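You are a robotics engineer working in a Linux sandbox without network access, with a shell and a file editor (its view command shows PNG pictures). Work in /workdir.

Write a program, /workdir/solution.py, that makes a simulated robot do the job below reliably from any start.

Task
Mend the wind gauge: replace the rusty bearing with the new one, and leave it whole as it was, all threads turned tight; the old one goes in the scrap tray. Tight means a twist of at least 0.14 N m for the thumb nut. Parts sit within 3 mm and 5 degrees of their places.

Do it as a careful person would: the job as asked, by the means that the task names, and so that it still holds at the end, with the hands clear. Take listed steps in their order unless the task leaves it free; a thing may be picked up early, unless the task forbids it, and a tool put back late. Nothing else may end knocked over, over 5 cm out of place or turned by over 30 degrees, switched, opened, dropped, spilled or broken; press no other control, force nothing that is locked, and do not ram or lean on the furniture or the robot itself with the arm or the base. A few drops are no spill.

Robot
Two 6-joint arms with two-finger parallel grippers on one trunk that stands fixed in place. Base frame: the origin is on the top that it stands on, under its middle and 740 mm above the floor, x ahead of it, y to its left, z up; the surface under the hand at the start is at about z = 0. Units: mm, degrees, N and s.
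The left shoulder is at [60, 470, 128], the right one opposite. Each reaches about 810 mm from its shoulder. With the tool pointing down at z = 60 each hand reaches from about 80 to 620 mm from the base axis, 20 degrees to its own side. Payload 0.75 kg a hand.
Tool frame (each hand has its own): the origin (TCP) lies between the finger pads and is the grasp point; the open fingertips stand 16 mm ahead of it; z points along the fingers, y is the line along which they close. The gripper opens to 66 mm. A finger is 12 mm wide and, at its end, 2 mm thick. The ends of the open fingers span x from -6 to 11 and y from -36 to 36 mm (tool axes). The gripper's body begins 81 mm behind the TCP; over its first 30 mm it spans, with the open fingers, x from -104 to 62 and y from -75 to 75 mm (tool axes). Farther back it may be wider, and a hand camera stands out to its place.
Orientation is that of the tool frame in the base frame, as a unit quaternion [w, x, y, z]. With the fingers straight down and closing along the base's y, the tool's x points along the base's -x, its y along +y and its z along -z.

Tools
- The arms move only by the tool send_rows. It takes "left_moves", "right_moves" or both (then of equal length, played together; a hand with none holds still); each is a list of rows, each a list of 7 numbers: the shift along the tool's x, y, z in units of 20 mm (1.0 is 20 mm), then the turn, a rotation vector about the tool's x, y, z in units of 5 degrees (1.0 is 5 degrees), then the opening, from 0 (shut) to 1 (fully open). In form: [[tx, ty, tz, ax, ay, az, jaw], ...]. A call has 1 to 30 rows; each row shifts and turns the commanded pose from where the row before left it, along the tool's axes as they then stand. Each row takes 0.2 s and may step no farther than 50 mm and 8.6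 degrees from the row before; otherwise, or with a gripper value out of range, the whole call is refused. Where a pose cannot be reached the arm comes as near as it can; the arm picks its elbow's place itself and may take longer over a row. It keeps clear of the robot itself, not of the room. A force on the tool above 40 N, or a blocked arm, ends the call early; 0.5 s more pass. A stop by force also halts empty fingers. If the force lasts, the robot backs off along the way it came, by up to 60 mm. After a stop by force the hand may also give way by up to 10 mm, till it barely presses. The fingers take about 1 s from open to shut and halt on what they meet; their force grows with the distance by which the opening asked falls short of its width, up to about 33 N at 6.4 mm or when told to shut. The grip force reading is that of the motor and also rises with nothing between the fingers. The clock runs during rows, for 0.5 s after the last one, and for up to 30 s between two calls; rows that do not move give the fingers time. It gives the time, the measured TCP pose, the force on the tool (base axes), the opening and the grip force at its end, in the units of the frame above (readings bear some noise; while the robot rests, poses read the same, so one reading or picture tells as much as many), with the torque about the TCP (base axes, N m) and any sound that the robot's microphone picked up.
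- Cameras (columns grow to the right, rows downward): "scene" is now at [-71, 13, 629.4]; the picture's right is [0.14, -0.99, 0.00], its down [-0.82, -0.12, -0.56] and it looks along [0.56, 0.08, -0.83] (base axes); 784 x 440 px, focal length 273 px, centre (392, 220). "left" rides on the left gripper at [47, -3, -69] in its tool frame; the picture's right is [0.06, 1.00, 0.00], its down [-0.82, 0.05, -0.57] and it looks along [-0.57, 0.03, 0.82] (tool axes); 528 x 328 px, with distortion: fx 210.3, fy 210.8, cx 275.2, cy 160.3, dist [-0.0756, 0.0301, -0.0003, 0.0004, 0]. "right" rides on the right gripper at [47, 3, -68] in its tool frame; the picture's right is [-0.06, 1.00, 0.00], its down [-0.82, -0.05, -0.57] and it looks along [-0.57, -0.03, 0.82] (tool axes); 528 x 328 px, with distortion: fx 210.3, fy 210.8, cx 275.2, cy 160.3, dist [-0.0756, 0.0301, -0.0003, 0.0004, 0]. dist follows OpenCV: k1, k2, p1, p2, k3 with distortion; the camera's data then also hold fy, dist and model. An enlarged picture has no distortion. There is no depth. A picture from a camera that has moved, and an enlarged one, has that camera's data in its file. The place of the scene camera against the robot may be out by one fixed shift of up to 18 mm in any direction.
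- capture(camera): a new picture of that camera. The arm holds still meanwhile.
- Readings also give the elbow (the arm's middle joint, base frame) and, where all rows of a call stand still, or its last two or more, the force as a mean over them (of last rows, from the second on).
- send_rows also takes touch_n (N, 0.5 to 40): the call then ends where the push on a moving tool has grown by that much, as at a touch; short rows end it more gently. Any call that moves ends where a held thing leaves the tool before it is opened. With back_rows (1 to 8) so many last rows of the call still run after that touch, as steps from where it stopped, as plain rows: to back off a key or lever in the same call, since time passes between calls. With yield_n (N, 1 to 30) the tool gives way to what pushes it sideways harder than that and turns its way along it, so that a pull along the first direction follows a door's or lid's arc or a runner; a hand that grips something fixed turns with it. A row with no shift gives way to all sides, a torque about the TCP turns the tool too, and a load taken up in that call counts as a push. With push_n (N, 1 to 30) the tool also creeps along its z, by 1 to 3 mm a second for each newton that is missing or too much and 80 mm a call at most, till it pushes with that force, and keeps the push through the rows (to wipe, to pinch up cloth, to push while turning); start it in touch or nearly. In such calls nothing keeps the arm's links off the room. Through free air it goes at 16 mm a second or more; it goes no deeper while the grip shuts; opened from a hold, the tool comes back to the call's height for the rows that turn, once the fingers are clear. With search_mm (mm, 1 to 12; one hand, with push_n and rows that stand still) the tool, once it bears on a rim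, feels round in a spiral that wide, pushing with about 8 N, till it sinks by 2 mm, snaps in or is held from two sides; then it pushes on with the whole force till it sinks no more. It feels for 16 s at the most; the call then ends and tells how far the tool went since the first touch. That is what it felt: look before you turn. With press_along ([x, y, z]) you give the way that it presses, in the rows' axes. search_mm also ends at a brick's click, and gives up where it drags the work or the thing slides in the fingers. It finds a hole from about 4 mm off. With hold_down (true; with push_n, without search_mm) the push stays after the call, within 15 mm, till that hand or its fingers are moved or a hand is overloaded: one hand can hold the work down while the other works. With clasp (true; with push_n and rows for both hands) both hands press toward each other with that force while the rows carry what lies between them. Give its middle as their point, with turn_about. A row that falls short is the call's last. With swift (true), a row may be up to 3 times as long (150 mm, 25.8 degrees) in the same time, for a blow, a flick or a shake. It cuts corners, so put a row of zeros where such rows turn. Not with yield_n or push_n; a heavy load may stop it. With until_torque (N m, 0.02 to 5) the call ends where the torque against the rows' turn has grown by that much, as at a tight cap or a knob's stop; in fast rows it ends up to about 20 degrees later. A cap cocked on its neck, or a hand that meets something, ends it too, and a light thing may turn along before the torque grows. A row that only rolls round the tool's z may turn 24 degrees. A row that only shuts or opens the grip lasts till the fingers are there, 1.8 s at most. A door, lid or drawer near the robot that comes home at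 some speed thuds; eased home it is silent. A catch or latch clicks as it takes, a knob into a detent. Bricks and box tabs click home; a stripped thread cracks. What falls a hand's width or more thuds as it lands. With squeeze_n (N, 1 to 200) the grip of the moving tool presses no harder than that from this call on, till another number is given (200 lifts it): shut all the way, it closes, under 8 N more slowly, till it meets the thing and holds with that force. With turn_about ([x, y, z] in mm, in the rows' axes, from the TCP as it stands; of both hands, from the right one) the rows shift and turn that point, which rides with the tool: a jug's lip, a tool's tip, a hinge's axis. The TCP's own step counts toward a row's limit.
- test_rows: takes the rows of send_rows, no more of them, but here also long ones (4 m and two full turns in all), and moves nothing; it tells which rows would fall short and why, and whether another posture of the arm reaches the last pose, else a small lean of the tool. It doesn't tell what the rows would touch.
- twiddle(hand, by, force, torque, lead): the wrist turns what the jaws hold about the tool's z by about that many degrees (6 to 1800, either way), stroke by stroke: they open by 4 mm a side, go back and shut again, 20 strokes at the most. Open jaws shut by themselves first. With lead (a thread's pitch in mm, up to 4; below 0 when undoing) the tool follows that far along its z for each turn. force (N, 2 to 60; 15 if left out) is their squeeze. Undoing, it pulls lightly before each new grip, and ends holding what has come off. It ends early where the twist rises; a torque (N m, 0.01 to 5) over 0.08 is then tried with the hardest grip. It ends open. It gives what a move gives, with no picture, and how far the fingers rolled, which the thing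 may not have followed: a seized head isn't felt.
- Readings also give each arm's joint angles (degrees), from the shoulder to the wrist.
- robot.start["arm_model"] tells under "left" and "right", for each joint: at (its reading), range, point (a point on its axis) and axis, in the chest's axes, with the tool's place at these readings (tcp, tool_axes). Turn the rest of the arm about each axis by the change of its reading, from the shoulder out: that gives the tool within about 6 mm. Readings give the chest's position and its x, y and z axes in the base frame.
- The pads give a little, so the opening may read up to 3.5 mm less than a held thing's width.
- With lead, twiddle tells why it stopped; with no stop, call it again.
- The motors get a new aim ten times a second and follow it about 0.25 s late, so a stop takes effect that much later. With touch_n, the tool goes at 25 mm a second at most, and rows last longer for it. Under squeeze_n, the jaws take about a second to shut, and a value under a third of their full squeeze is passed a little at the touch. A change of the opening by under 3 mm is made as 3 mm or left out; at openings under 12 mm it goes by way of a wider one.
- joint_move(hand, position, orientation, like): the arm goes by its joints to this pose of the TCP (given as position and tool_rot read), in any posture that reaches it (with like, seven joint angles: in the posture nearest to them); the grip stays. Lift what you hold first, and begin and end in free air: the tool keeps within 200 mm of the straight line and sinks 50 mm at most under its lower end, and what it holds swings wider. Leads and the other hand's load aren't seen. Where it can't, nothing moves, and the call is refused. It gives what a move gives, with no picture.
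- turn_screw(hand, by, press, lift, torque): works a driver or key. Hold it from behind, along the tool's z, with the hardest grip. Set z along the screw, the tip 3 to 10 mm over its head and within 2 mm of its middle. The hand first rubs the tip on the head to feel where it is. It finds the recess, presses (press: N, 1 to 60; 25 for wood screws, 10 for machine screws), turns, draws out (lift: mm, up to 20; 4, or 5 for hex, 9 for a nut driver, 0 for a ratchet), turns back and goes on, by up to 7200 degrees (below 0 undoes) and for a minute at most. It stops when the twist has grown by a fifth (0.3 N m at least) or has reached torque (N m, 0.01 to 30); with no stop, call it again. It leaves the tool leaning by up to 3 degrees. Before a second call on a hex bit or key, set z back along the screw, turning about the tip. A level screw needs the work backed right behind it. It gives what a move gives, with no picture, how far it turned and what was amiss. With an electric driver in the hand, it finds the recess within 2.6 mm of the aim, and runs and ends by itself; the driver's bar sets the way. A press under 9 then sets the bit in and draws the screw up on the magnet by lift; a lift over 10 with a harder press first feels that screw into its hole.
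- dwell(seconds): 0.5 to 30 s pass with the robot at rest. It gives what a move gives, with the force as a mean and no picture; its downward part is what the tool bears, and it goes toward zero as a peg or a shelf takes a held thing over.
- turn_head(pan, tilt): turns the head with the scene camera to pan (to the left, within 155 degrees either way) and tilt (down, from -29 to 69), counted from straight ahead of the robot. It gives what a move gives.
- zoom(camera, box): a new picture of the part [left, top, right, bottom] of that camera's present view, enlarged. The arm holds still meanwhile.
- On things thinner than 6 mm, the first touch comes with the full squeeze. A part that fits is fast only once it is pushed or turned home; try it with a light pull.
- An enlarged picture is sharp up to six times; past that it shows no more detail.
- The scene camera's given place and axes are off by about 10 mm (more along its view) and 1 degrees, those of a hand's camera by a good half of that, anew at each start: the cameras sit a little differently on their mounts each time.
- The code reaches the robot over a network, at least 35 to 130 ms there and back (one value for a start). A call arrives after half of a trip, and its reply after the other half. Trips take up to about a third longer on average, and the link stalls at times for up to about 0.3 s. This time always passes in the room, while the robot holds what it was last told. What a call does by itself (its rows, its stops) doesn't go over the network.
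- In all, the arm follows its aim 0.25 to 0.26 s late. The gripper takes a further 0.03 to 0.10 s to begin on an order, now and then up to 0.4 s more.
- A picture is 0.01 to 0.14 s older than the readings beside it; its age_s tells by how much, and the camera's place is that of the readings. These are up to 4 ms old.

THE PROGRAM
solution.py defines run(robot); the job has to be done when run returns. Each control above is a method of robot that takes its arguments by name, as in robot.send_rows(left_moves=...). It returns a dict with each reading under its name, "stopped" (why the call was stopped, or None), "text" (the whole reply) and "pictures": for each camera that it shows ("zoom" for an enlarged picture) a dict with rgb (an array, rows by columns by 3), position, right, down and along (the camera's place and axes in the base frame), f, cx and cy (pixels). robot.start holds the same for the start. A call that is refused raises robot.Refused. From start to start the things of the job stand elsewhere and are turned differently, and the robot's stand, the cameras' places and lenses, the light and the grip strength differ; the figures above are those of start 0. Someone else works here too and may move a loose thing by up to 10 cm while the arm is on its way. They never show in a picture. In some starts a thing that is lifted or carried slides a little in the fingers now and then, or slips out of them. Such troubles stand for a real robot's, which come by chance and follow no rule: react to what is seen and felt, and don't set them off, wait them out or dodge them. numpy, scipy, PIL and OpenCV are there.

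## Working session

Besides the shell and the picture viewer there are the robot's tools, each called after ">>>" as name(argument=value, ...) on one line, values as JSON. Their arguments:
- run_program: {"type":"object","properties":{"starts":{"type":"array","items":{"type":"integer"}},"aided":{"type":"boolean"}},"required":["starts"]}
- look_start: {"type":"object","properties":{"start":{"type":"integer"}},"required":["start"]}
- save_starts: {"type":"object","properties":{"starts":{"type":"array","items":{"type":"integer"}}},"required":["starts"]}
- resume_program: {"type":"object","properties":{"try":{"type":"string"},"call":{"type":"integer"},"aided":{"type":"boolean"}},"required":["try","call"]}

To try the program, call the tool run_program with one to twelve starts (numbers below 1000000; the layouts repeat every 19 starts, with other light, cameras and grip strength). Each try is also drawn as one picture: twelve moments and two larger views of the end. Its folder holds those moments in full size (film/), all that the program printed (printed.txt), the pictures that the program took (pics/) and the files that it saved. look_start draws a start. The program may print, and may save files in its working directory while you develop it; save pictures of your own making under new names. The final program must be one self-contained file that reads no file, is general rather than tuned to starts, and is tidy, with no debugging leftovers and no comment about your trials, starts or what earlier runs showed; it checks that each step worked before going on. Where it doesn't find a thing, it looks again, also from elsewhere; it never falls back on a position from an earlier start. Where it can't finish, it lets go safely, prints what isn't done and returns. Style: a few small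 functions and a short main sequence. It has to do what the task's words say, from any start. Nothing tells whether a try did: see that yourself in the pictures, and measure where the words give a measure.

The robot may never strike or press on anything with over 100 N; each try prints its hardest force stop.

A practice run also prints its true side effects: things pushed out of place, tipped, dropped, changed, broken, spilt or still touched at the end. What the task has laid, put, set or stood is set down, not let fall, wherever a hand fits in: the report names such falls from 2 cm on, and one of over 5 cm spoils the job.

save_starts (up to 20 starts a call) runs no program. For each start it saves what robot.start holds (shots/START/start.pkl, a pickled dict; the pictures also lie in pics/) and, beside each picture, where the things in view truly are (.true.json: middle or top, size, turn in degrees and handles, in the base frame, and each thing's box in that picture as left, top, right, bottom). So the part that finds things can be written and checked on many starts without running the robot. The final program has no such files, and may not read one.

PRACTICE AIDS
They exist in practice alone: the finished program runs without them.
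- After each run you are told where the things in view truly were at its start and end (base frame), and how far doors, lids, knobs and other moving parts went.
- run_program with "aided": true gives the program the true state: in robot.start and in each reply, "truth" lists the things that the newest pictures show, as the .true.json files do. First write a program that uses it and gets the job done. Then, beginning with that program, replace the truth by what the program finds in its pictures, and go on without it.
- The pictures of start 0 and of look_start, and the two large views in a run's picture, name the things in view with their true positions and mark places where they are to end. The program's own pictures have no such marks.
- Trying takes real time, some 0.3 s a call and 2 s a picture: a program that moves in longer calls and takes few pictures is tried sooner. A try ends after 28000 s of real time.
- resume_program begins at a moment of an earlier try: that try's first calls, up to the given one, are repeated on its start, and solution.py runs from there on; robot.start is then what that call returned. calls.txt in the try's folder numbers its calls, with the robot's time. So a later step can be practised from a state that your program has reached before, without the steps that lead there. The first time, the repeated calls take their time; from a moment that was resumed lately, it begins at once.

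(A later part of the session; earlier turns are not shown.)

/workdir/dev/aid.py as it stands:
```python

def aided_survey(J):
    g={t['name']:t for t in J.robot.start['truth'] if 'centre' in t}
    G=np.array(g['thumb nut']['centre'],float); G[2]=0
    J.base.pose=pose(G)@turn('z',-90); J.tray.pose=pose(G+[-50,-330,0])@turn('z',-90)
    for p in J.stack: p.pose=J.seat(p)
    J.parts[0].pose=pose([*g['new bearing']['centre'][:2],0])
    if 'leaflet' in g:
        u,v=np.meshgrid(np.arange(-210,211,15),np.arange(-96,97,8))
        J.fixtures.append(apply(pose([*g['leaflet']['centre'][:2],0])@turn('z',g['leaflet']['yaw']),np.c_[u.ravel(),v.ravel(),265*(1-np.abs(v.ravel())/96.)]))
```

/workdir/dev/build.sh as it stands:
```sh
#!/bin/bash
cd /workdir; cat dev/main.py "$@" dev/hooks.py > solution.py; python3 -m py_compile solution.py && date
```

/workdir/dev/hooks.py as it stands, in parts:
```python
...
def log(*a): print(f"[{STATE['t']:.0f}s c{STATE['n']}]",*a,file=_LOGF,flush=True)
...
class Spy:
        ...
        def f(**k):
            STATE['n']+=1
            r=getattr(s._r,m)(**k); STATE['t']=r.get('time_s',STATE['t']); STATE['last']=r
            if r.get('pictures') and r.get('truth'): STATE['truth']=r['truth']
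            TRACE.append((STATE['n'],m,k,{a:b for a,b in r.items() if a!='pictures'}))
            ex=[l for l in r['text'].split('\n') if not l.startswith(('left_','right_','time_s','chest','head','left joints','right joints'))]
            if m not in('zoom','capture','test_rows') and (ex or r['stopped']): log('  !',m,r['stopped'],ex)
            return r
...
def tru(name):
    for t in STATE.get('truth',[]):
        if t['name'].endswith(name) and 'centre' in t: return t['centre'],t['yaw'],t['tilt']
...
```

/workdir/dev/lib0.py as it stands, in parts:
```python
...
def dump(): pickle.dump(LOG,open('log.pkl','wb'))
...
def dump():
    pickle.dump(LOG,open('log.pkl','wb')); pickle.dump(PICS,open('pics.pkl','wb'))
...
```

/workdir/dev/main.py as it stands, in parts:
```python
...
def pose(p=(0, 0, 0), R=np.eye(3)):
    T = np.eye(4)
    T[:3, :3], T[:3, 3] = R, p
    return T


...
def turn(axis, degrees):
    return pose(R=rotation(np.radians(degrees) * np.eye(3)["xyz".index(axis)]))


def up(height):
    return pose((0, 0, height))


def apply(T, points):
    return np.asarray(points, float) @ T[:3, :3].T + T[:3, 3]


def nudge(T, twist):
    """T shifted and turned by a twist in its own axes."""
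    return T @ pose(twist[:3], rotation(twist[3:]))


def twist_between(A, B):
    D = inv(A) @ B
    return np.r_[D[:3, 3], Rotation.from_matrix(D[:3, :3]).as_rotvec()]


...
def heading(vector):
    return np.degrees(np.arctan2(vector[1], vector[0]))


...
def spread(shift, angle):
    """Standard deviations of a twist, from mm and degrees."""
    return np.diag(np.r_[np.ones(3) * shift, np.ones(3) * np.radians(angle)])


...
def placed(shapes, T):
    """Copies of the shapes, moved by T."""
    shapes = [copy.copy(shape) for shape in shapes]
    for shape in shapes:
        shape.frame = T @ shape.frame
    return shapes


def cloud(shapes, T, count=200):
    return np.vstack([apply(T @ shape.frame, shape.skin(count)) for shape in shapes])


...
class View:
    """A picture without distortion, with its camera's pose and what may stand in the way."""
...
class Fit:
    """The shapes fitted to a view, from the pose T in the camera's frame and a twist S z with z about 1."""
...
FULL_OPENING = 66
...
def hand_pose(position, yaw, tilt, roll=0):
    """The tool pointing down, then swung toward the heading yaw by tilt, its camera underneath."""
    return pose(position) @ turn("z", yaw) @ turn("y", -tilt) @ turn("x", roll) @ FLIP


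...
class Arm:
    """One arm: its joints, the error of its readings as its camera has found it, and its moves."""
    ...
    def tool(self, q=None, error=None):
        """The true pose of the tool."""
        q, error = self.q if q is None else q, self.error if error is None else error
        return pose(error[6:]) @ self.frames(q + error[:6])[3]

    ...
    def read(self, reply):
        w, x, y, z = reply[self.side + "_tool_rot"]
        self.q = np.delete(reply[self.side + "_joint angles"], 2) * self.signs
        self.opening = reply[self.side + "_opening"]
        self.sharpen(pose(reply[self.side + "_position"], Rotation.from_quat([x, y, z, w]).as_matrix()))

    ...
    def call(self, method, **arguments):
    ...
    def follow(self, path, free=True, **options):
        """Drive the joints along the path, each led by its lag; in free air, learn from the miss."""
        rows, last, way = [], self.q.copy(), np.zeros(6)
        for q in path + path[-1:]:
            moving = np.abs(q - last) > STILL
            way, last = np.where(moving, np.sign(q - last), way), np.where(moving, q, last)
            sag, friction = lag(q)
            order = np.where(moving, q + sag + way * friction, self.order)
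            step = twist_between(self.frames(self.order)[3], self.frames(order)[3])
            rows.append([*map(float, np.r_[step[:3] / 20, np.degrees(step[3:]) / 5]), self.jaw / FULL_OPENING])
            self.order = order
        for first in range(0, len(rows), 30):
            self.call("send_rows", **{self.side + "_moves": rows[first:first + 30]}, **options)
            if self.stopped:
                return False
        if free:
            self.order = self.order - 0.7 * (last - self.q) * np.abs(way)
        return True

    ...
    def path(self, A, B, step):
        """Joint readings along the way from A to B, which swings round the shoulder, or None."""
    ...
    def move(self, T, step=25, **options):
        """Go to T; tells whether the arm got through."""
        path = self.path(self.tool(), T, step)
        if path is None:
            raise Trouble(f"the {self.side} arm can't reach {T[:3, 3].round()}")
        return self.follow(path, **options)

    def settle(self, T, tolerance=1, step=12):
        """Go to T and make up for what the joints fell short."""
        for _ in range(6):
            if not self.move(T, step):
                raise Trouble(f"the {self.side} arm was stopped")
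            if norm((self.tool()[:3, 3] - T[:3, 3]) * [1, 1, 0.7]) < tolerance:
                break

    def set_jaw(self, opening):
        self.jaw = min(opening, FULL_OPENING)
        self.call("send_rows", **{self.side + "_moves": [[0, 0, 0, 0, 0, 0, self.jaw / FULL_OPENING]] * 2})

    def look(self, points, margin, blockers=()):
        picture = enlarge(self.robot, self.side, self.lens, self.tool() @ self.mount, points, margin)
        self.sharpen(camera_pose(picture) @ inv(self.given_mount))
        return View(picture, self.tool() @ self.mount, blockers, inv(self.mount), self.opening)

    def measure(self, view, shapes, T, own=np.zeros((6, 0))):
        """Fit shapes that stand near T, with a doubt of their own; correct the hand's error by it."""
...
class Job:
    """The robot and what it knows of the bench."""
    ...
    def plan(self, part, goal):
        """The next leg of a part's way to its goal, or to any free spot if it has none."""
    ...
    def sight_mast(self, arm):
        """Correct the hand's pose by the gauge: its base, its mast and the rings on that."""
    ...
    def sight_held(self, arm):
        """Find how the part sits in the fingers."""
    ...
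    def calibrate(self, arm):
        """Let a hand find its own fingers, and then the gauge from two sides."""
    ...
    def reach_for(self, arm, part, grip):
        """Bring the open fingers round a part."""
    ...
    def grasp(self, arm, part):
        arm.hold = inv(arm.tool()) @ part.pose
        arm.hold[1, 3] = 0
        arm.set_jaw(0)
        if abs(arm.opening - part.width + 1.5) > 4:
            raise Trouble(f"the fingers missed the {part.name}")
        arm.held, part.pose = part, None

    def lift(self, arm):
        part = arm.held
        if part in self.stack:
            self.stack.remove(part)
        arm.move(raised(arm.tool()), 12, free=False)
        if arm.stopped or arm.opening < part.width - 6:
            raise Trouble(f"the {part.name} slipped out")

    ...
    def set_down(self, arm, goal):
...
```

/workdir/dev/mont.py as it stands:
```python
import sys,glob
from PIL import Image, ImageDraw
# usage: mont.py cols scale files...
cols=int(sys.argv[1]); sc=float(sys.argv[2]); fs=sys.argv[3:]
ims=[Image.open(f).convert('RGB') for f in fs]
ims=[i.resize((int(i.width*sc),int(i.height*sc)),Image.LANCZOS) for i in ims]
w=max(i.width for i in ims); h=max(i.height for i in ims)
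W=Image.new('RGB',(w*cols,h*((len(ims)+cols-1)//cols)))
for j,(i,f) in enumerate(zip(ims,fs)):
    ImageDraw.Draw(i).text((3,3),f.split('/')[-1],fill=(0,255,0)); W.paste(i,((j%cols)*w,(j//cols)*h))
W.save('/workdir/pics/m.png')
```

```bash
cd /workdir; head -40 runs/009_start4/log.txt | cut -c1-420; python3 dev/mont.py 3 0.9 runs/009_start4/fit*.jpg $(ls runs/009_start4/pics/*zoom.png | tail -1) && echo ok
```

```text
[4s c1]   move l [-59.  309.8 325.    0.   10.   -0. ] miss [ 1.04 -1.09 -1.19] 0.5deg F [ 5.9 -7.   6.6] o66.0 
[4s c2]   fit0 None q=0.99 c=1.00 d=[-2.2   0.41 -3.03 -0.02  0.23  0.18] |z|=1.3
[4s c3]   fit1 blue+white+steel+rust+orange+b q=0.74 c=0.74 d=[10.22 20.83  4.03  3.45 -0.11 -0.75] |z|=1.6
[6s c4]   move l [-54.  309.8 270.  -15.   10.    0. ] miss [-0.08 -0.59 -0.11] 0.4deg F [ 3.8 -7.7  4.3] o66.0 
[6s c5]   fit2 blue+white+steel+rust+orange+b q=0.81 c=0.76 d=[ 0.73 -0.17  0.34  0.07 -0.03  0.01] |z|=0.6
[10s c6]   move l [-59.  419.8 228.    9.   -0.   -0. ] miss [-1.05  2.19  0.02] 0.3deg F [-5.1 10.2 -6.2] o51.9 
[10s c7]   fit3 blue+white+steel+rust+orange+b q=0.77 c=0.67 d=[-0.88 -0.86  1.35 -0.01  0.01  0.18] |z|=1.0
[10s c8]   fit4 red q=0.48 c=0.57 d=[-0.22 -0.4  -0.13  0.    0.   -0.  ] |z|=0.8
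[13s c9]   move l [-59.  419.4 203.    9.    0.    0. ] miss [ 0.81 -0.14  1.2 ] 0.1deg F [ 2.1 -1.7  4.2] o51.9 
[14s c10]   move l [-59.  419.4 203.    9.    0.    0. ] miss [ 0.69 -0.3   0.31] 0.2deg F [ 2.4 -1.9  4.6] o51.9 
[81s c11]   ! twiddle None ['fingers rolled: -280.0', 'strokes: 7']
[81s c12] nut ([276.0, 110.0, 193.0], -114.0, 0) tool [-58.97 417.54 199.34 150.81   0.66   0.42] [ -60.87   12.27   79.34    2.81   87.25 -151.31] o 42.0 [0.0, -0.5, 0.2] [0.01, 0.1, -0.02]
[144s c13]   ! twiddle None ['fingers rolled: -26.0', 'strokes: 3']
[144s c14] nut ([276.0, 110.0, 193.0], -89.0, 0) tool [-58.87 419.35 198.85 173.53   1.24   1.46] [ -60.16   13.05   78.34    1.54   88.06 -173.43] o 65.6 [3.7, -9.3, 3.4] [0.07, 0.1, -0.11]
[175s c15]   ! twiddle the arm has no room for the strokes ['fingers rolled: -3.0', 'strokes: 3', 'stopped: the arm has no room for the strokes']
[175s c16] nut ([276.0, 110.0, 194.0], -87.0, 0) tool [-58.99 417.71 196.22 175.68   1.59   2.02] [ -60.     12.98   78.96    0.95   87.86 -175.29] o 24.4 [-1.4, -3.0, 2.4] [0.21, -0.12, -0.01]
[175s c16] Traceback (most recent call last):
  File "solution.py", line 895, in run
    try: _run(Spy(robot))
         ~~~~^^^^^^^^^^^^
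  File "solution.py", line 838, in run
    J.lift(arm); J.set_down(arm,goal); log('nut',tru('thumb nut'),nut.pose[:3,3])
    ~~~~~~^^^^^
  File "solution.py", line 768, in lift
    arm.move(raised(arm.tool()), 12, free=False)
    ~~~~~~~~^^^^^^^^^^^^^^^^^^^^^^^^^^^^^^^^^^^^
  File "solution.py", line 885, in _mv2
    r=_mv(s,T,*a,**k); l=STATE['last']
  File "solution.py", line 514, in move
    raise Trouble(f"the {self.side} arm can't reach {T[:3, 3].round()}")
<run_path>.Trouble: the left arm can't reach [275. 112. 228.]

[175s c16] real 181.87988018989563 cpu 5.121777352
ok
```

View /workdir/pics/m.png

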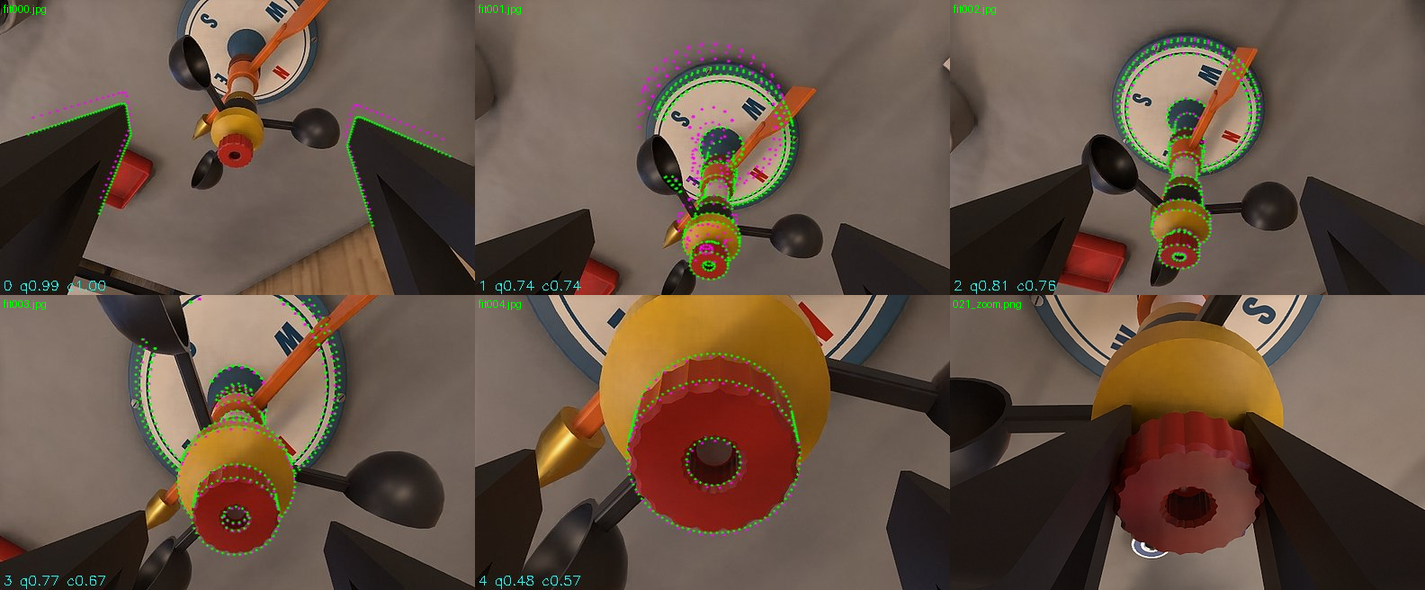

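```bash
cd /workdir; python3 - <<'E'
s=open('dev/main.py').read()
s=s.replace('''rows.append([*map(float, np.r_[step[:3] / 20, np.degrees(step[3:]) / 5]), self.jaw / FULL_OPENING])''','''rows.append(np.r_[step[:3] / 20, np.degrees(step[3:]) / 5, self.jaw / FULL_OPENING].round(6).tolist())''')
s=s.replace('''    def set_jaw(self, opening):
        self.jaw = min(opening, FULL_OPENING)
        self.call("send_rows", **{self.side + "_moves": [[0, 0, 0, 0, 0, 0, self.jaw / FULL_OPENING]] * 2})
''','''    def roll(self, angle, step=22, **options):
        """Turn the wrist alone, to this reading."""
        goal = np.r_[self.q[:5], angle]
        return self.follow(list(np.linspace(self.q, goal, int(abs(angle - self.q[5]) / step) + 2)[1:]), False, **options)

    def set_jaw(self, opening, **options):
        self.jaw = min(opening, FULL_OPENING)
        self.call("send_rows", **{self.side + "_moves": [[0, 0, 0, 0, 0, 0, self.jaw / FULL_OPENING]] * 2}, **options)
''')
open('dev/main.py','w').write(s)
E
cat > dev/e6.py <<'E'

def tq(arm): l=STATE['last']; return f"q5 {arm.q[5]:.1f} ord {arm.order[5]:.1f} z {arm.tool()[2,3]:.1f} o {arm.opening} g {l[arm.side+'_gripper_force']} F {l[arm.side+'_contact_force']} T {l[arm.side+'_wrist_torque']}"
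def run(robot):
    J=Job(robot); aided_survey(J); nut=J.parts[-1]
    arm,grip,goal=J.plan(nut,None)
    J.calibrate(arm)
    J.reach_for(arm,nut,grip)
    arm.roll(arm.q[5]+4); log('free+',tq(arm)); arm.roll(arm.q[5]-4); log('free-',tq(arm))
    arm.set_jaw(0); log('closed',tq(arm))
    for k in range(12):
        arm.roll(arm.q[5]-(1 if k<6 else 5)); log(tq(arm))
    for k in range(14):
        arm.set_jaw(36); arm.roll(140)
        v=arm.look(cloud(nut.shapes,nut.pose),10); f=arm.measure(v,nut.shapes,nut.pose,spread(1.5,1)[:,[2]])
        if f is not None: nut.pose=up(f[2,3])@J.base.pose
        log('nut',tru('thumb nut'),nut.pose[2,3])
        arm.settle(pose((nut.pose@grip)[:3,3])@hand_pose((0,0,0),heading(-arm.tool()[:2,0]),0))
        arm.set_jaw(0); log('closed',tq(arm)); arm.hold=inv(arm.tool())@nut.pose
        arm.move(up(2)@arm.tool(),free=False); log('pull',tq(arm))
        arm.roll(-140); log('rolled',tq(arm)); z=arm.tool()[2,3]
        arm.move(up(4)@arm.tool(),free=False); log('test',tq(arm))
        if arm.tool()[2,3]-z>3: break
    arm.held,nut.pose=nut,None
    J.lift(arm); arm.roll(0); J.sight_held(arm); J.sight_mast(arm); J.set_down(arm,goal); log('nut',tru('thumb nut'),nut.pose[:3,3])
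    for part in J.parts[-2:1:-1]:
        arm,grip,goal=J.plan(part,None); log('====',part.name)
        J.reach_for(arm,part,grip); J.grasp(arm,part); log('gap',arm.opening); J.lift(arm)
        J.sight_held(arm); J.sight_mast(arm)
        J.set_down(arm,goal); log(part.name,tru(part.name),part.pose[:3,3],heading(part.pose[:2,0]))
E
dev/build.sh dev/aid.py dev/e6.py
```

```text
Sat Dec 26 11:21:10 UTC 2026
```

>>> run_program(starts=[4], aided=true)

```text
start 4: the program ran to its end; ended at 238 s after 167 calls; force stops 0; side effects: gauge foot is still touched; picture: runs/010_start4/film.png
truly, at the start (base frame, mm): new bearing middle [185.0, 314.0, 7.0], turned -170.0 degrees; wind vane middle [276.0, 116.0, 97.0], turned -90.0 degrees; long spacer middle [276.0, 110.0, 114.0], turned -90.0 degrees; brass bush middle [276.0, 110.0, 136.0], turned -90.0 degrees; cup rotor middle [274.0, 95.0, 162.0], turned -90.0 degrees; rain hood middle [276.0, 110.0, 174.0], turned -90.0 degrees; thumb nut middle [276.0, 110.0, 192.0], turned -90.0 degrees; rusty bearing middle [276.0, 110.0, 67.0], turned -90.0 degrees; scrap tray top [226.0, -220.0, 4.0], turned -90.0 degrees; leaflet middle [478.0, 513.0, 133.0], turned -87.0 degrees; scrap tray middle [226.0, -220.0, 15.0], turned -90.0 degrees
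truly, at the end (base frame, mm): new bearing middle [185.0, 314.0, 7.0], turned -170.0 degrees; wind vane middle [276.0, 116.0, 97.0], turned -89.0 degrees; long spacer middle [276.0, 110.0, 114.0], turned -89.0 degrees; brass bush middle [276.0, 110.0, 136.0], turned -89.0 degrees; cup rotor middle [274.0, 95.0, 162.0], turned -89.0 degrees; rain hood middle [276.0, 110.0, 174.0], turned -89.0 degrees; thumb nut middle [79.0, -21.0, 13.0], turned -20.0 degrees; rusty bearing middle [276.0, 110.0, 67.0], turned -89.0 degrees; scrap tray top [226.0, -220.0, 4.0], turned -90.0 degrees; scrap tray middle [226.0, -220.0, 15.0], turned -90.0 degrees
Traceback (most recent call last):
  File "solution.py", line 910, in run
    try: _run(Spy(robot))
         ~~~~^^^^^^^^^^^^
  File "solution.py", line 853, in run
    J.lift(arm); arm.roll(0); J.sight_held(arm); J.sight_mast(arm); J.set_down(arm,goal); log('nut',tru('thumb nut'),nut.pose[:3,3])
    ~~~~~~^^^^^
  File "solution.py", line 775, in lift
    raise Trouble(f"the {part.name} slipped out")
<run_path>.Trouble: the nut slipped out
```

```bash
cd /workdir; tail -n +10 runs/010_start4/log.txt | grep -v "move l" | cut -c1-230 | head -75
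```

```text
[16s c12] free+ q5 -5.7 ord -5.5 z 201.8 o 51.9 g 0.0 F [5.1, -9.7, 3.3] T [0.04, -0.01, 0.11]
[17s c13] free- q5 -9.7 ord -9.9 z 202.3 o 51.9 g 0.1 F [4.6, -9.2, 2.5] T [0.0, 0.03, -0.12]
[18s c14] closed q5 -9.7 ord -9.9 z 202.3 o 26.6 g 32.8 F [5.7, -11.2, 3.3] T [0.13, 0.03, -0.1]
[19s c15] q5 -10.2 ord -10.9 z 202.3 o 26.6 g 32.7 F [5.6, -10.1, 3.1] T [0.11, 0.11, -0.36]
[20s c16] q5 -10.7 ord -11.4 z 202.3 o 26.6 g 33.3 F [6.2, -10.6, 3.4] T [0.11, 0.1, -0.39]
[21s c17] q5 -11.1 ord -11.9 z 202.3 o 26.6 g 32.5 F [5.2, -10.2, 2.8] T [0.16, 0.1, -0.4]
[22s c18] q5 -11.7 ord -12.3 z 202.3 o 26.6 g 32.9 F [5.4, -9.5, 2.8] T [0.14, 0.09, -0.39]
[23s c19] q5 -12.1 ord -12.9 z 202.3 o 26.6 g 32.9 F [5.4, -9.7, 1.6] T [0.13, 0.08, -0.34]
[24s c20] q5 -12.6 ord -13.3 z 202.4 o 26.6 g 33.2 F [6.1, -11.5, 2.7] T [0.15, 0.11, -0.33]
[25s c21] q5 -17.1 ord -17.8 z 202.4 o 26.8 g 32.8 F [5.1, -8.2, 0.6] T [-0.08, 0.24, -0.35]
[26s c22] q5 -21.7 ord -22.3 z 202.6 o 26.8 g 32.8 F [3.9, -8.1, 0.3] T [-0.11, 0.2, -0.31]
[27s c23] q5 -26.2 ord -26.9 z 202.6 o 26.8 g 33.1 F [0.8, 0.0, -0.6] T [-0.28, -0.21, -0.28]
[28s c24] q5 -31.0 ord -31.4 z 202.6 o 26.8 g 33.0 F [6.1, -9.9, 1.6] T [-0.11, 0.17, -0.21]
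[29s c25] q5 -35.9 ord -36.2 z 202.7 o 26.8 g 33.1 F [5.8, -10.0, 1.3] T [-0.07, 0.19, -0.15]
[30s c26] q5 -40.6 ord -41.1 z 202.7 o 26.8 g 32.9 F [-1.6, 1.8, -1.1] T [-0.25, -0.23, -0.14]
[34s c29]   fit5 red q=0.45 c=0.59 d=[-3.28 -4.87 -1.51 -0.92  0.94 -0.18] |z|=2.0
[34s c29] nut ([276.0, 110.0, 192.0], -59.0, 0) 183.78522741112312
[39s c33] closed q5 139.5 ord 139.4 z 203.4 o 26.8 g 33.2 F [-4.0, 5.9, 0.9] T [-0.06, -0.12, -0.06]
[40s c34] pull q5 139.5 ord 139.4 z 203.4 o 26.8 g 32.9 F [-5.5, 8.4, -3.8] T [-0.15, -0.18, -0.06]
[43s c35] rolled q5 -139.8 ord -140.2 z 203.9 o 26.6 g 32.5 F [-0.9, 3.4, 2.6] T [-0.14, 0.09, -0.21]
[44s c36] test q5 -139.8 ord -140.2 z 204.0 o 26.6 g 33.1 F [-4.8, 9.7, -11.9] T [-0.24, -0.11, -0.04]
[49s c39]   fit6 red q=0.46 c=0.65 d=[ 0.01 -0.65  0.53 -0.06 -0.04 -0.04] |z|=0.3
[49s c39] nut ([276.0, 110.0, 193.0], -140.0, 0) 183.8368867250568
[53s c43] closed q5 138.8 ord 138.8 z 203.0 o 26.2 g 32.8 F [2.6, -4.0, 0.5] T [0.12, 0.01, -0.1]
[54s c44] pull q5 138.8 ord 138.8 z 203.0 o 26.2 g 33.1 F [1.8, -1.0, -4.9] T [-0.06, -0.04, -0.08]
[58s c45] rolled q5 -140.1 ord -140.2 z 204.3 o 25.1 g 33.3 F [0.9, 3.9, -9.5] T [-0.23, -0.01, -0.16]
[59s c46] test q5 -140.1 ord -140.2 z 204.4 o 25.1 g 32.8 F [-2.7, 7.8, -17.0] T [-0.26, -0.42, 0.0]
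[63s c49]   fit7 red q=0.49 c=0.62 d=[-0.07  1.3   2.63  0.36 -0.27  0.05] |z|=0.8
[63s c49] nut ([276.0, 110.0, 194.0], 147.0, 0) 184.19662766017842
[67s c52] closed q5 140.0 ord 140.2 z 203.8 o 26.0 g 32.9 F [5.8, -12.8, 2.8] T [0.23, 0.03, 0.16]
[68s c53] pull q5 140.0 ord 140.2 z 203.8 o 26.0 g 33.4 F [1.9, -4.0, -5.4] T [0.05, 0.11, 0.09]
[71s c54] rolled q5 -139.7 ord -140.2 z 204.8 o 25.1 g 33.3 F [3.4, -2.0, -7.2] T [-0.13, -0.29, -0.14]
[72s c55] test q5 -139.9 ord -140.2 z 204.8 o 25.1 g 33.0 F [-0.1, 3.7, -12.8] T [-0.24, -0.29, -0.13]
[77s c58]   fit8 red q=0.49 c=0.56 d=[ 0.09  0.52  1.21  0.1  -0.2   0.07] |z|=0.4
[77s c58] nut ([276.0, 110.0, 195.0], 60.0, 0) 184.3415949767674
[82s c63] closed q5 139.6 ord 139.4 z 203.0 o 26.4 g 33.2 F [5.9, -10.1, 0.4] T [0.14, 0.12, -0.12]
[84s c64] pull q5 139.4 ord 139.4 z 203.0 o 26.4 g 32.2 F [1.2, -2.7, -7.6] T [0.11, 0.01, -0.14]
[87s c65] rolled q5 -139.9 ord -140.2 z 204.1 o 26.2 g 33.3 F [-0.9, 1.2, -8.1] T [-0.18, -0.24, -0.14]
[88s c66] test q5 -139.9 ord -140.2 z 204.1 o 26.2 g 33.4 F [-4.4, 6.5, -17.8] T [-0.31, -0.37, -0.09]
[92s c69]   fit9 red q=0.45 c=0.64 d=[-0.24 -0.11  1.14  0.02 -0.11  0.01] |z|=0.3
[92s c69] nut ([276.0, 110.0, 196.0], -22.0, 0) 184.47779237359768
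[95s c71] closed q5 140.1 ord 140.2 z 203.6 o 26.6 g 32.7 F [2.5, -4.2, 4.5] T [0.04, 0.17, 0.05]
[96s c72] pull q5 140.1 ord 140.2 z 203.6 o 26.6 g 33.4 F [-4.9, 9.1, -8.4] T [-0.33, -0.06, -0.02]
[100s c73] rolled q5 -139.7 ord -140.2 z 204.8 o 26.6 g 32.9 F [1.4, 1.6, 0.8] T [-0.14, -0.24, -0.15]
[101s c74] test q5 -139.8 ord -140.2 z 204.9 o 26.6 g 33.0 F [-4.6, 12.5, -11.9] T [-0.31, -0.37, -0.1]
[105s c77]   fit10 red q=0.49 c=0.67 d=[ 0.37 -2.04 -1.65 -0.38  0.1  -0.13] |z|=0.7
[105s c77] nut ([276.0, 110.0, 197.0], -105.0, 0) 184.19025451751406
[111s c82] closed q5 139.2 ord 139.2 z 203.2 o 26.8 g 33.3 F [1.5, -1.3, 6.0] T [0.06, 0.12, 0.03]
[112s c83] pull q5 139.2 ord 139.2 z 203.2 o 26.8 g 33.1 F [-5.6, 12.0, -6.4] T [-0.4, -0.05, -0.03]
[115s c84] rolled q5 -140.0 ord -140.2 z 204.0 o 26.8 g 33.4 F [4.8, -1.8, 5.1] T [0.19, 0.32, -0.16]
[116s c85] test q5 -140.1 ord -140.2 z 204.1 o 26.8 g 33.5 F [-1.1, 9.2, -14.4] T [-0.18, 0.06, -0.09]
[121s c88]   fit11 red q=0.48 c=0.67 d=[-0.2   0.07  1.06  0.02 -0.09  0.03] |z|=0.3
[121s c88] nut ([276.0, 110.0, 198.0], 171.0, 0) 184.34652060657308
[126s c92] closed q5 139.9 ord 139.6 z 202.8 o 26.4 g 32.8 F [1.3, -3.4, 5.4] T [0.13, 0.03, 0.01]
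[127s c93] pull q5 139.9 ord 139.6 z 202.8 o 26.4 g 33.2 F [-4.0, 6.8, -5.5] T [-0.1, -0.14, -0.04]
[130s c94] rolled q5 -139.9 ord -140.2 z 203.3 o 26.2 g 32.6 F [-1.0, 4.4, 0.5] T [-0.07, -0.13, -0.11]
[131s c95] test q5 -139.9 ord -140.2 z 203.4 o 26.4 g 33.6 F [-3.8, 10.5, -12.4] T [-0.14, -0.31, -0.14]
[136s c98]   fit12 red q=0.49 c=0.68 d=[-1.02  0.22  0.91 -0.02  0.08  0.05] |z|=0.4
[136s c98] nut ([276.0, 110.0, 199.0], 93.0, 0) 184.5065510611065
[139s c101] closed q5 138.8 ord 138.8 z 202.9 o 24.9 g 33.4 F [7.3, -11.6, 2.7] T [0.27, 0.18, -0.11]
[140s c102] pull q5 138.8 ord 138.8 z 203.0 o 24.9 g 32.9 F [0.1, 1.6, -8.3] T [-0.05, 0.02, -0.14]
[144s c103] rolled q5 -140.3 ord -140.2 z 207.2 o 24.9 g 33.0 F [7.0, -8.2, 3.2] T [0.21, -0.04, -0.11]
[144s c104] test q5 -140.3 ord -140.2 z 208.9 o 24.9 g 33.1 F [0.2, 0.7, -5.5] T [-0.02, -0.07, -0.14]
[146s c105]   ! send_rows None ['heard: thud']
[149s c107]   fit13 red q=0.13 c=0.02 d=[-5.77  6.27 -2.05  0.56  1.02  0.62] |z|=2.4
[149s c107] nut ([79.0, -21.0, 13.0], -20.0, 90) 184.5065510611065
[154s c111] closed q5 139.9 ord 140.2 z 203.5 o 7.3 g 33.0 F [-4.2, 6.2, -0.8] T [-0.05, -0.16, -0.06]
[155s c112] pull q5 139.9 ord 140.2 z 203.4 o 7.3 g 33.0 F [-7.5, 11.0, -5.4] T [-0.13, -0.22, -0.03]
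[158s c113] rolled q5 -139.7 ord -140.2 z 203.5 o 7.3 g 32.5 F [1.5, -0.9, 3.3] T [-0.05, -0.12, -0.41]
[160s c114] test q5 -139.8 ord -140.2 z 203.5 o 7.3 g 32.9 F [-5.5, 11.3, -14.3] T [-0.31, -0.21, -0.36]
[164s c117]   fit14 red q=0.14 c=0.03 d=[-7.09  7.22 -5.63  0.46  1.61  0.61] |z|=2.2
[164s c117] nut ([79.0, -21.0, 13.0], -20.0, 90) 184.5065510611065
[168s c120] closed q5 138.7 ord 138.7 z 203.2 o 7.3 g 32.7 F [6.4, -9.9, 2.0] T [0.12, 0.15, 0.1]
[169s c121] pull q5 138.7 ord 138.7 z 203.3 o 7.3 g 33.3 F [1.2, 0.2, -8.2] T [-0.12, 0.07, 0.18]
[172s c122] rolled q5 -139.4 ord -140.2 z 203.8 o 7.3 g 32.9 F [7.3, -9.6, -0.3] T [0.06, -0.04, -0.38]
```

```bash
cd /workdir
cat > dev/ba2.py <<'E'
import sys,pickle,os; sys.path.insert(0,'dev')
import main
from main import *
from scipy.optimize import least_squares
np.set_printoptions(precision=2,suppress=True,linewidth=200)
def tw(A,B):
    x=twist_between(A,B); return np.r_[x[:3],np.degrees(x[3:])]
def mkview(F,blockers=()):
    rgb=cv2.imdecode(F['png'],1)
    return View(dict(rgb=rgb,f=F['f'],cx=F['centre'][0]+.5,cy=F['centre'][1]+.5),F['camera'],blockers,F['tool'],F['gap'])
class R: pass
def load(run):
    D=pickle.load(open(run+'/trace.pkl','rb')); r=R(); r.start=D['start']; return D,r
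def measures(run):
    f=run+'/meas.pkl'
    if os.path.exists(f): return pickle.load(open(f,'rb'))
    D,r=load(run); J=Job(r); M=[]
    G=np.array([t['centre'] for t in r.start['truth'] if t['name']=='thumb nut'][0]); G[2]=0; T=pose(G)@turn('z',-90)
    shapes=J.base.shapes[:2]+[s for p in J.stack for s in placed(p.shapes[:1],up(p.seat))]
    bl=[(p.shapes[1:],T@up(p.seat)) for p in J.stack]
    calls={n:(m,k) for n,m,k,rep in D['trace']}
    for F in D['fits']:
        side=calls[F['call']][1]['camera']
        if F['name']=='None': M.append(dict(side=side,finger=inv(F['pose']))); continue
        v=mkview(F,bl); v.camera=T@inv(F['pose'])
        S=spread(3,1.5); s=main.search; main.search=lambda v,sh,T,S:np.zeros(S.shape[1]); fit=Fit(v,shapes,F['pose'],S); main.search=s
        info=inv(S).T@(inv(fit.cov)-np.eye(6))@inv(S)
        hist=[rep[side+'_joint angles'] for n,m,k,rep in D['trace'] if n<F['call'] and side+'_joint angles' in rep]
        M.append(dict(side=side,pose=fit.pose,info=info,q=F['arms'][side][0],qual=fit.quality,T=T,hist=np.array(hist)))
    pickle.dump(M,open(f,'wb')); return M
def solve(run,side,extra):
    D,r=load(run); A=Arm(r,side); M=[m for m in measures(run) if m['side']==side]; fm=[m['finger'] for m in M if 'finger' in m][-1]; M=[m for m in M if 'pose' in m]
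    for m in M:
        w,V=np.linalg.eigh(m['info']); m['L']=(V*np.sqrt(np.maximum(w,0))).T
        h=np.delete(m['hist'],2,1)*A.signs; d=np.diff(h,axis=0); m['way']=np.array([np.sign(c[np.abs(c)>.35][-1]) if (np.abs(c)>.35).any() else 0 for c in d.T])
    def pred(x,m):
        q=m['q']; e=x[:9].copy()
        if extra>0: e[:6]+=x[15:21]*m['way']
        if extra>1: e[1]+=x[21]*np.sin(np.radians(q[1]+11)); e[2]+=x[22]*np.sin(np.radians(q[1]+q[2]))
        if extra>2: e[:6]+=x[23:29]*(q-[0,0,90,0,70,0])/100
        return inv(A.tool(q,e)@nudge(fm,x[9:15]*[1,1,1,.01745,.01745,.01745]))@m['T']
    pr=np.r_[1,1,1.5,2.5,2.5,2.5,15,15,2,5,5,5,1,1,1,[.5]*6,2,2,[1]*6]
    def res(x): return np.r_[np.concatenate([m['L']@twist_between(m['pose'],pred(x,m)) for m in M])/3,x/pr]
    s=least_squares(res,np.zeros(29)); x=s.x
    E=np.array([apply(pred(x,m),(0,0,190))-apply(m['pose'],(0,0,190)) for m in M])
    mount=nudge(fm,x[9:15]*[1,1,1,.01745,.01745,.01745]); C=np.sqrt(np.diag(inv(s.jac.T@s.jac)))
    print(run[-8:],side[0],extra,'cost %.0f'%s.cost,'rms',E.std(0),'err',x[:9],'\n    tip in BA tool',apply(mount@inv(fm),(0,0,16)),'rot',tw(np.eye(4),mount@inv(fm))[3:],'sd',C[9:15],'given->BA rot',tw(np.eye(4),mount@inv(A.given_mount))[3:])
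    if extra: print('    bl',x[15:21],'sag',x[21:23],'gain',x[23:])
if __name__=='__main__':
    for run in ('runs/007_start4','runs/007_start16'):
        for side in ('left','right'):
            for extra in (0,1,3): solve(run,side,extra)
E
python3 dev/ba2.py
```

```text
7_start4 l 0 cost 18 rms [0.11 0.29 1.  ] err [ 0.35 -0.04  0.44 -2.93  1.77 -0.48 11.45  4.02  1.15] 
    tip in BA tool [ 2.58  0.05 15.56] rot [ 0.03 -0.01 -0.08] sd [0.88 0.53 0.36 0.06 0.53 0.75] given->BA rot [ 0.   -0.25 -0.29]
7_start4 l 1 cost 15 rms [0.13 0.26 0.98] err [ 0.34  0.01  0.32 -2.96  1.82 -0.53 11.51  4.44  1.06] 
    tip in BA tool [ 2.68 -0.09 15.63] rot [-0.01 -0.03 -0.08] sd [0.9  0.55 0.4  0.07 0.53 0.75] given->BA rot [-0.03 -0.27 -0.29]
    bl [ 0.    0.01  0.02 -0.01 -0.01 -0.05] sag [0. 0.] gain [0. 0. 0. 0. 0. 0.]
7_start4 l 3 cost 14 rms [0.14 0.21 0.93] err [ 0.34  0.38  0.19 -2.97  1.84 -0.51  9.99  6.01  1.07] 
    tip in BA tool [ 2.61 -0.1  15.52] rot [-0.01 -0.05 -0.08] sd [0.92 0.95 0.9  0.09 0.53 0.75] given->BA rot [-0.04 -0.29 -0.29]
    bl [ 0.    0.    0.01 -0.01 -0.   -0.06] sag [ 0.07 -0.28] gain [-0.14 -0.04  0.44  0.21  0.18  0.12]
7_start4 r 0 cost 77 rms [0.19 0.6  1.41] err [-0.16  0.11 -0.32 -1.7   2.22 -0.73  0.28  3.12 -1.99] 
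    tip in BA tool [ 1.57 -0.29 14.5 ] rot [ 0.3   0.39 -0.12] sd [1.02 0.92 0.48 0.09 0.53 0.76] given->BA rot [0.16 0.39 0.96]
7_start4 r 1 cost 73 rms [0.18 0.57 1.37] err [-0.15  0.05 -0.25 -1.72  2.23 -0.7   0.4   3.35 -2.11] 
    tip in BA tool [ 1.56 -0.36 14.53] rot [ 0.29  0.37 -0.11] sd [1.04 0.95 0.52 0.1  0.53 0.76] given->BA rot [0.15 0.37 0.97]
    bl [ 0.    0.01 -0.01 -0.   -0.01  0.08] sag [0. 0.] gain [0. 0. 0. 0. 0. 0.]
7_start4 r 3 cost 64 rms [0.18 0.49 1.23] err [-0.17  0.04  2.85 -1.74  2.09 -0.69  1.87  2.85 -0.16] 
    tip in BA tool [ 1.25 -0.52 15.78] rot [ 0.27  0.19 -0.1 ] sd [1.06 1.32 1.05 0.15 0.53 0.76] given->BA rot [0.13 0.19 0.98]
    bl [-0.   -0.   -0.02 -0.01 -0.02  0.01] sag [-0.96 -2.69] gain [ 0.28  1.25 -0.1  -0.71 -0.52  0.48]
_start16 l 0 cost 24 rms [0.16 0.32 0.95] err [-0.21 -0.02  0.18  1.59 -0.13 -0.01 -2.27 -2.42  0.99] 
    tip in BA tool [ 2.83  0.43 16.37] rot [ 0.02  0.2  -0.03] sd [0.95 0.61 0.41 0.07 0.52 0.75] given->BA rot [ 0.05  0.56 -0.05]
_start16 l 1 cost 23 rms [0.16 0.33 0.95] err [-0.21 -0.04  0.2   1.59 -0.12  0.   -2.32 -2.57  0.89] 
    tip in BA tool [ 2.82  0.5  16.37] rot [ 0.02  0.21 -0.03] sd [0.96 0.62 0.44 0.07 0.52 0.75] given->BA rot [ 0.05  0.57 -0.05]
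    bl [ 0.01  0.01  0.    0.01  0.01 -0.06] sag [0. 0.] gain [0. 0. 0. 0. 0. 0.]
_start16 l 3 cost 19 rms [0.15 0.22 0.76] err [-0.12 -0.12  0.78  1.54  0.15 -0.08 -1.27 -1.39  1.14] 
    tip in BA tool [ 2.56  0.39 17.27] rot [-0.05  0.12 -0.03] sd [0.98 0.96 0.93 0.1  0.52 0.75] given->BA rot [-0.02  0.48 -0.06]
    bl [ 0.    0.   -0.    0.01  0.01 -0.14] sag [ 0.59 -0.77] gain [ 0.33 -0.19  0.57 -0.4  -0.11  0.41]
_start16 r 0 cost 20 rms [0.17 1.15 1.87] err [ 0.36 -0.32  0.06 -0.51 -2.74  3.6  -8.05 -1.35  0.94] 
    tip in BA tool [-1.05  2.47 26.44] rot [-0.48 -0.13  0.51] sd [0.82 0.64 0.41 0.08 0.53 0.75] given->BA rot [-0.11 -0.07 -0.24]
_start16 r 1 cost 18 rms [0.14 1.2  1.86] err [ 0.35 -0.37  0.11 -0.5  -2.74  3.63 -7.9  -1.13  1.04] 
    tip in BA tool [-0.96  2.59 26.59] rot [-0.46 -0.15  0.51] sd [0.84 0.68 0.45 0.08 0.53 0.75] given->BA rot [-0.1  -0.1  -0.24]
    bl [ 0.01 -0.01  0.   -0.    0.01  0.  ] sag [0. 0.] gain [0. 0. 0. 0. 0. 0.]
_start16 r 3 cost 15 rms [0.15 1.21 1.77] err [ 0.24 -0.13 -0.57 -0.49 -2.49  3.6  -6.72 -3.15  0.5 ] 
    tip in BA tool [-1.24  2.5  26.35] rot [-0.46 -0.24  0.51] sd [0.85 1.08 1.   0.11 0.53 0.75] given->BA rot [-0.09 -0.18 -0.24]
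    bl [ 0.01 -0.01 -0.01  0.    0.01  0.03] sag [0.27 0.25] gain [0.46 0.08 0.68 0.27 0.21 0.05]
```

```bash
cd /workdir; grep -B1 mount runs/007_start16/log.txt | cut -c1-200; python3 dev/mont.py 2 1.2 runs/007_start16/fit024.jpg runs/007_start16/fit026.jpg && echo ok
```

```text
[5s c3]   fit0 None q=0.92 c=1.00 d=[-6.63  2.88  4.99 -0.04 -0.37  0.03] |z|=3.0
[5s c3] mount [-2.48 -2.09 -8.    0.37  0.01 -0.04]
--
[13s c10]   fit2 None q=0.99 c=1.00 d=[-6.62  2.87  4.98 -0.03 -0.36  0.03] |z|=3.0
[13s c10] mount [-2.48 -2.1  -7.99  0.36  0.01 -0.03]
--
[143s c92]   fit24 None q=0.59 c=1.00 d=[ 5.08  0.72 -0.59 -0.23  0.11  0.28] |z|=1.8
[143s c92] mount [-0. -0.  0. -0.  0. -0.]
--
[151s c99]   fit26 None q=0.67 c=1.00 d=[ 3.67  2.02  3.77 -0.37 -0.06  0.75] |z|=2.3
[151s c99] mount [-1.89  5.35 -0.9   0.04  0.13 -0.83]
ok
```

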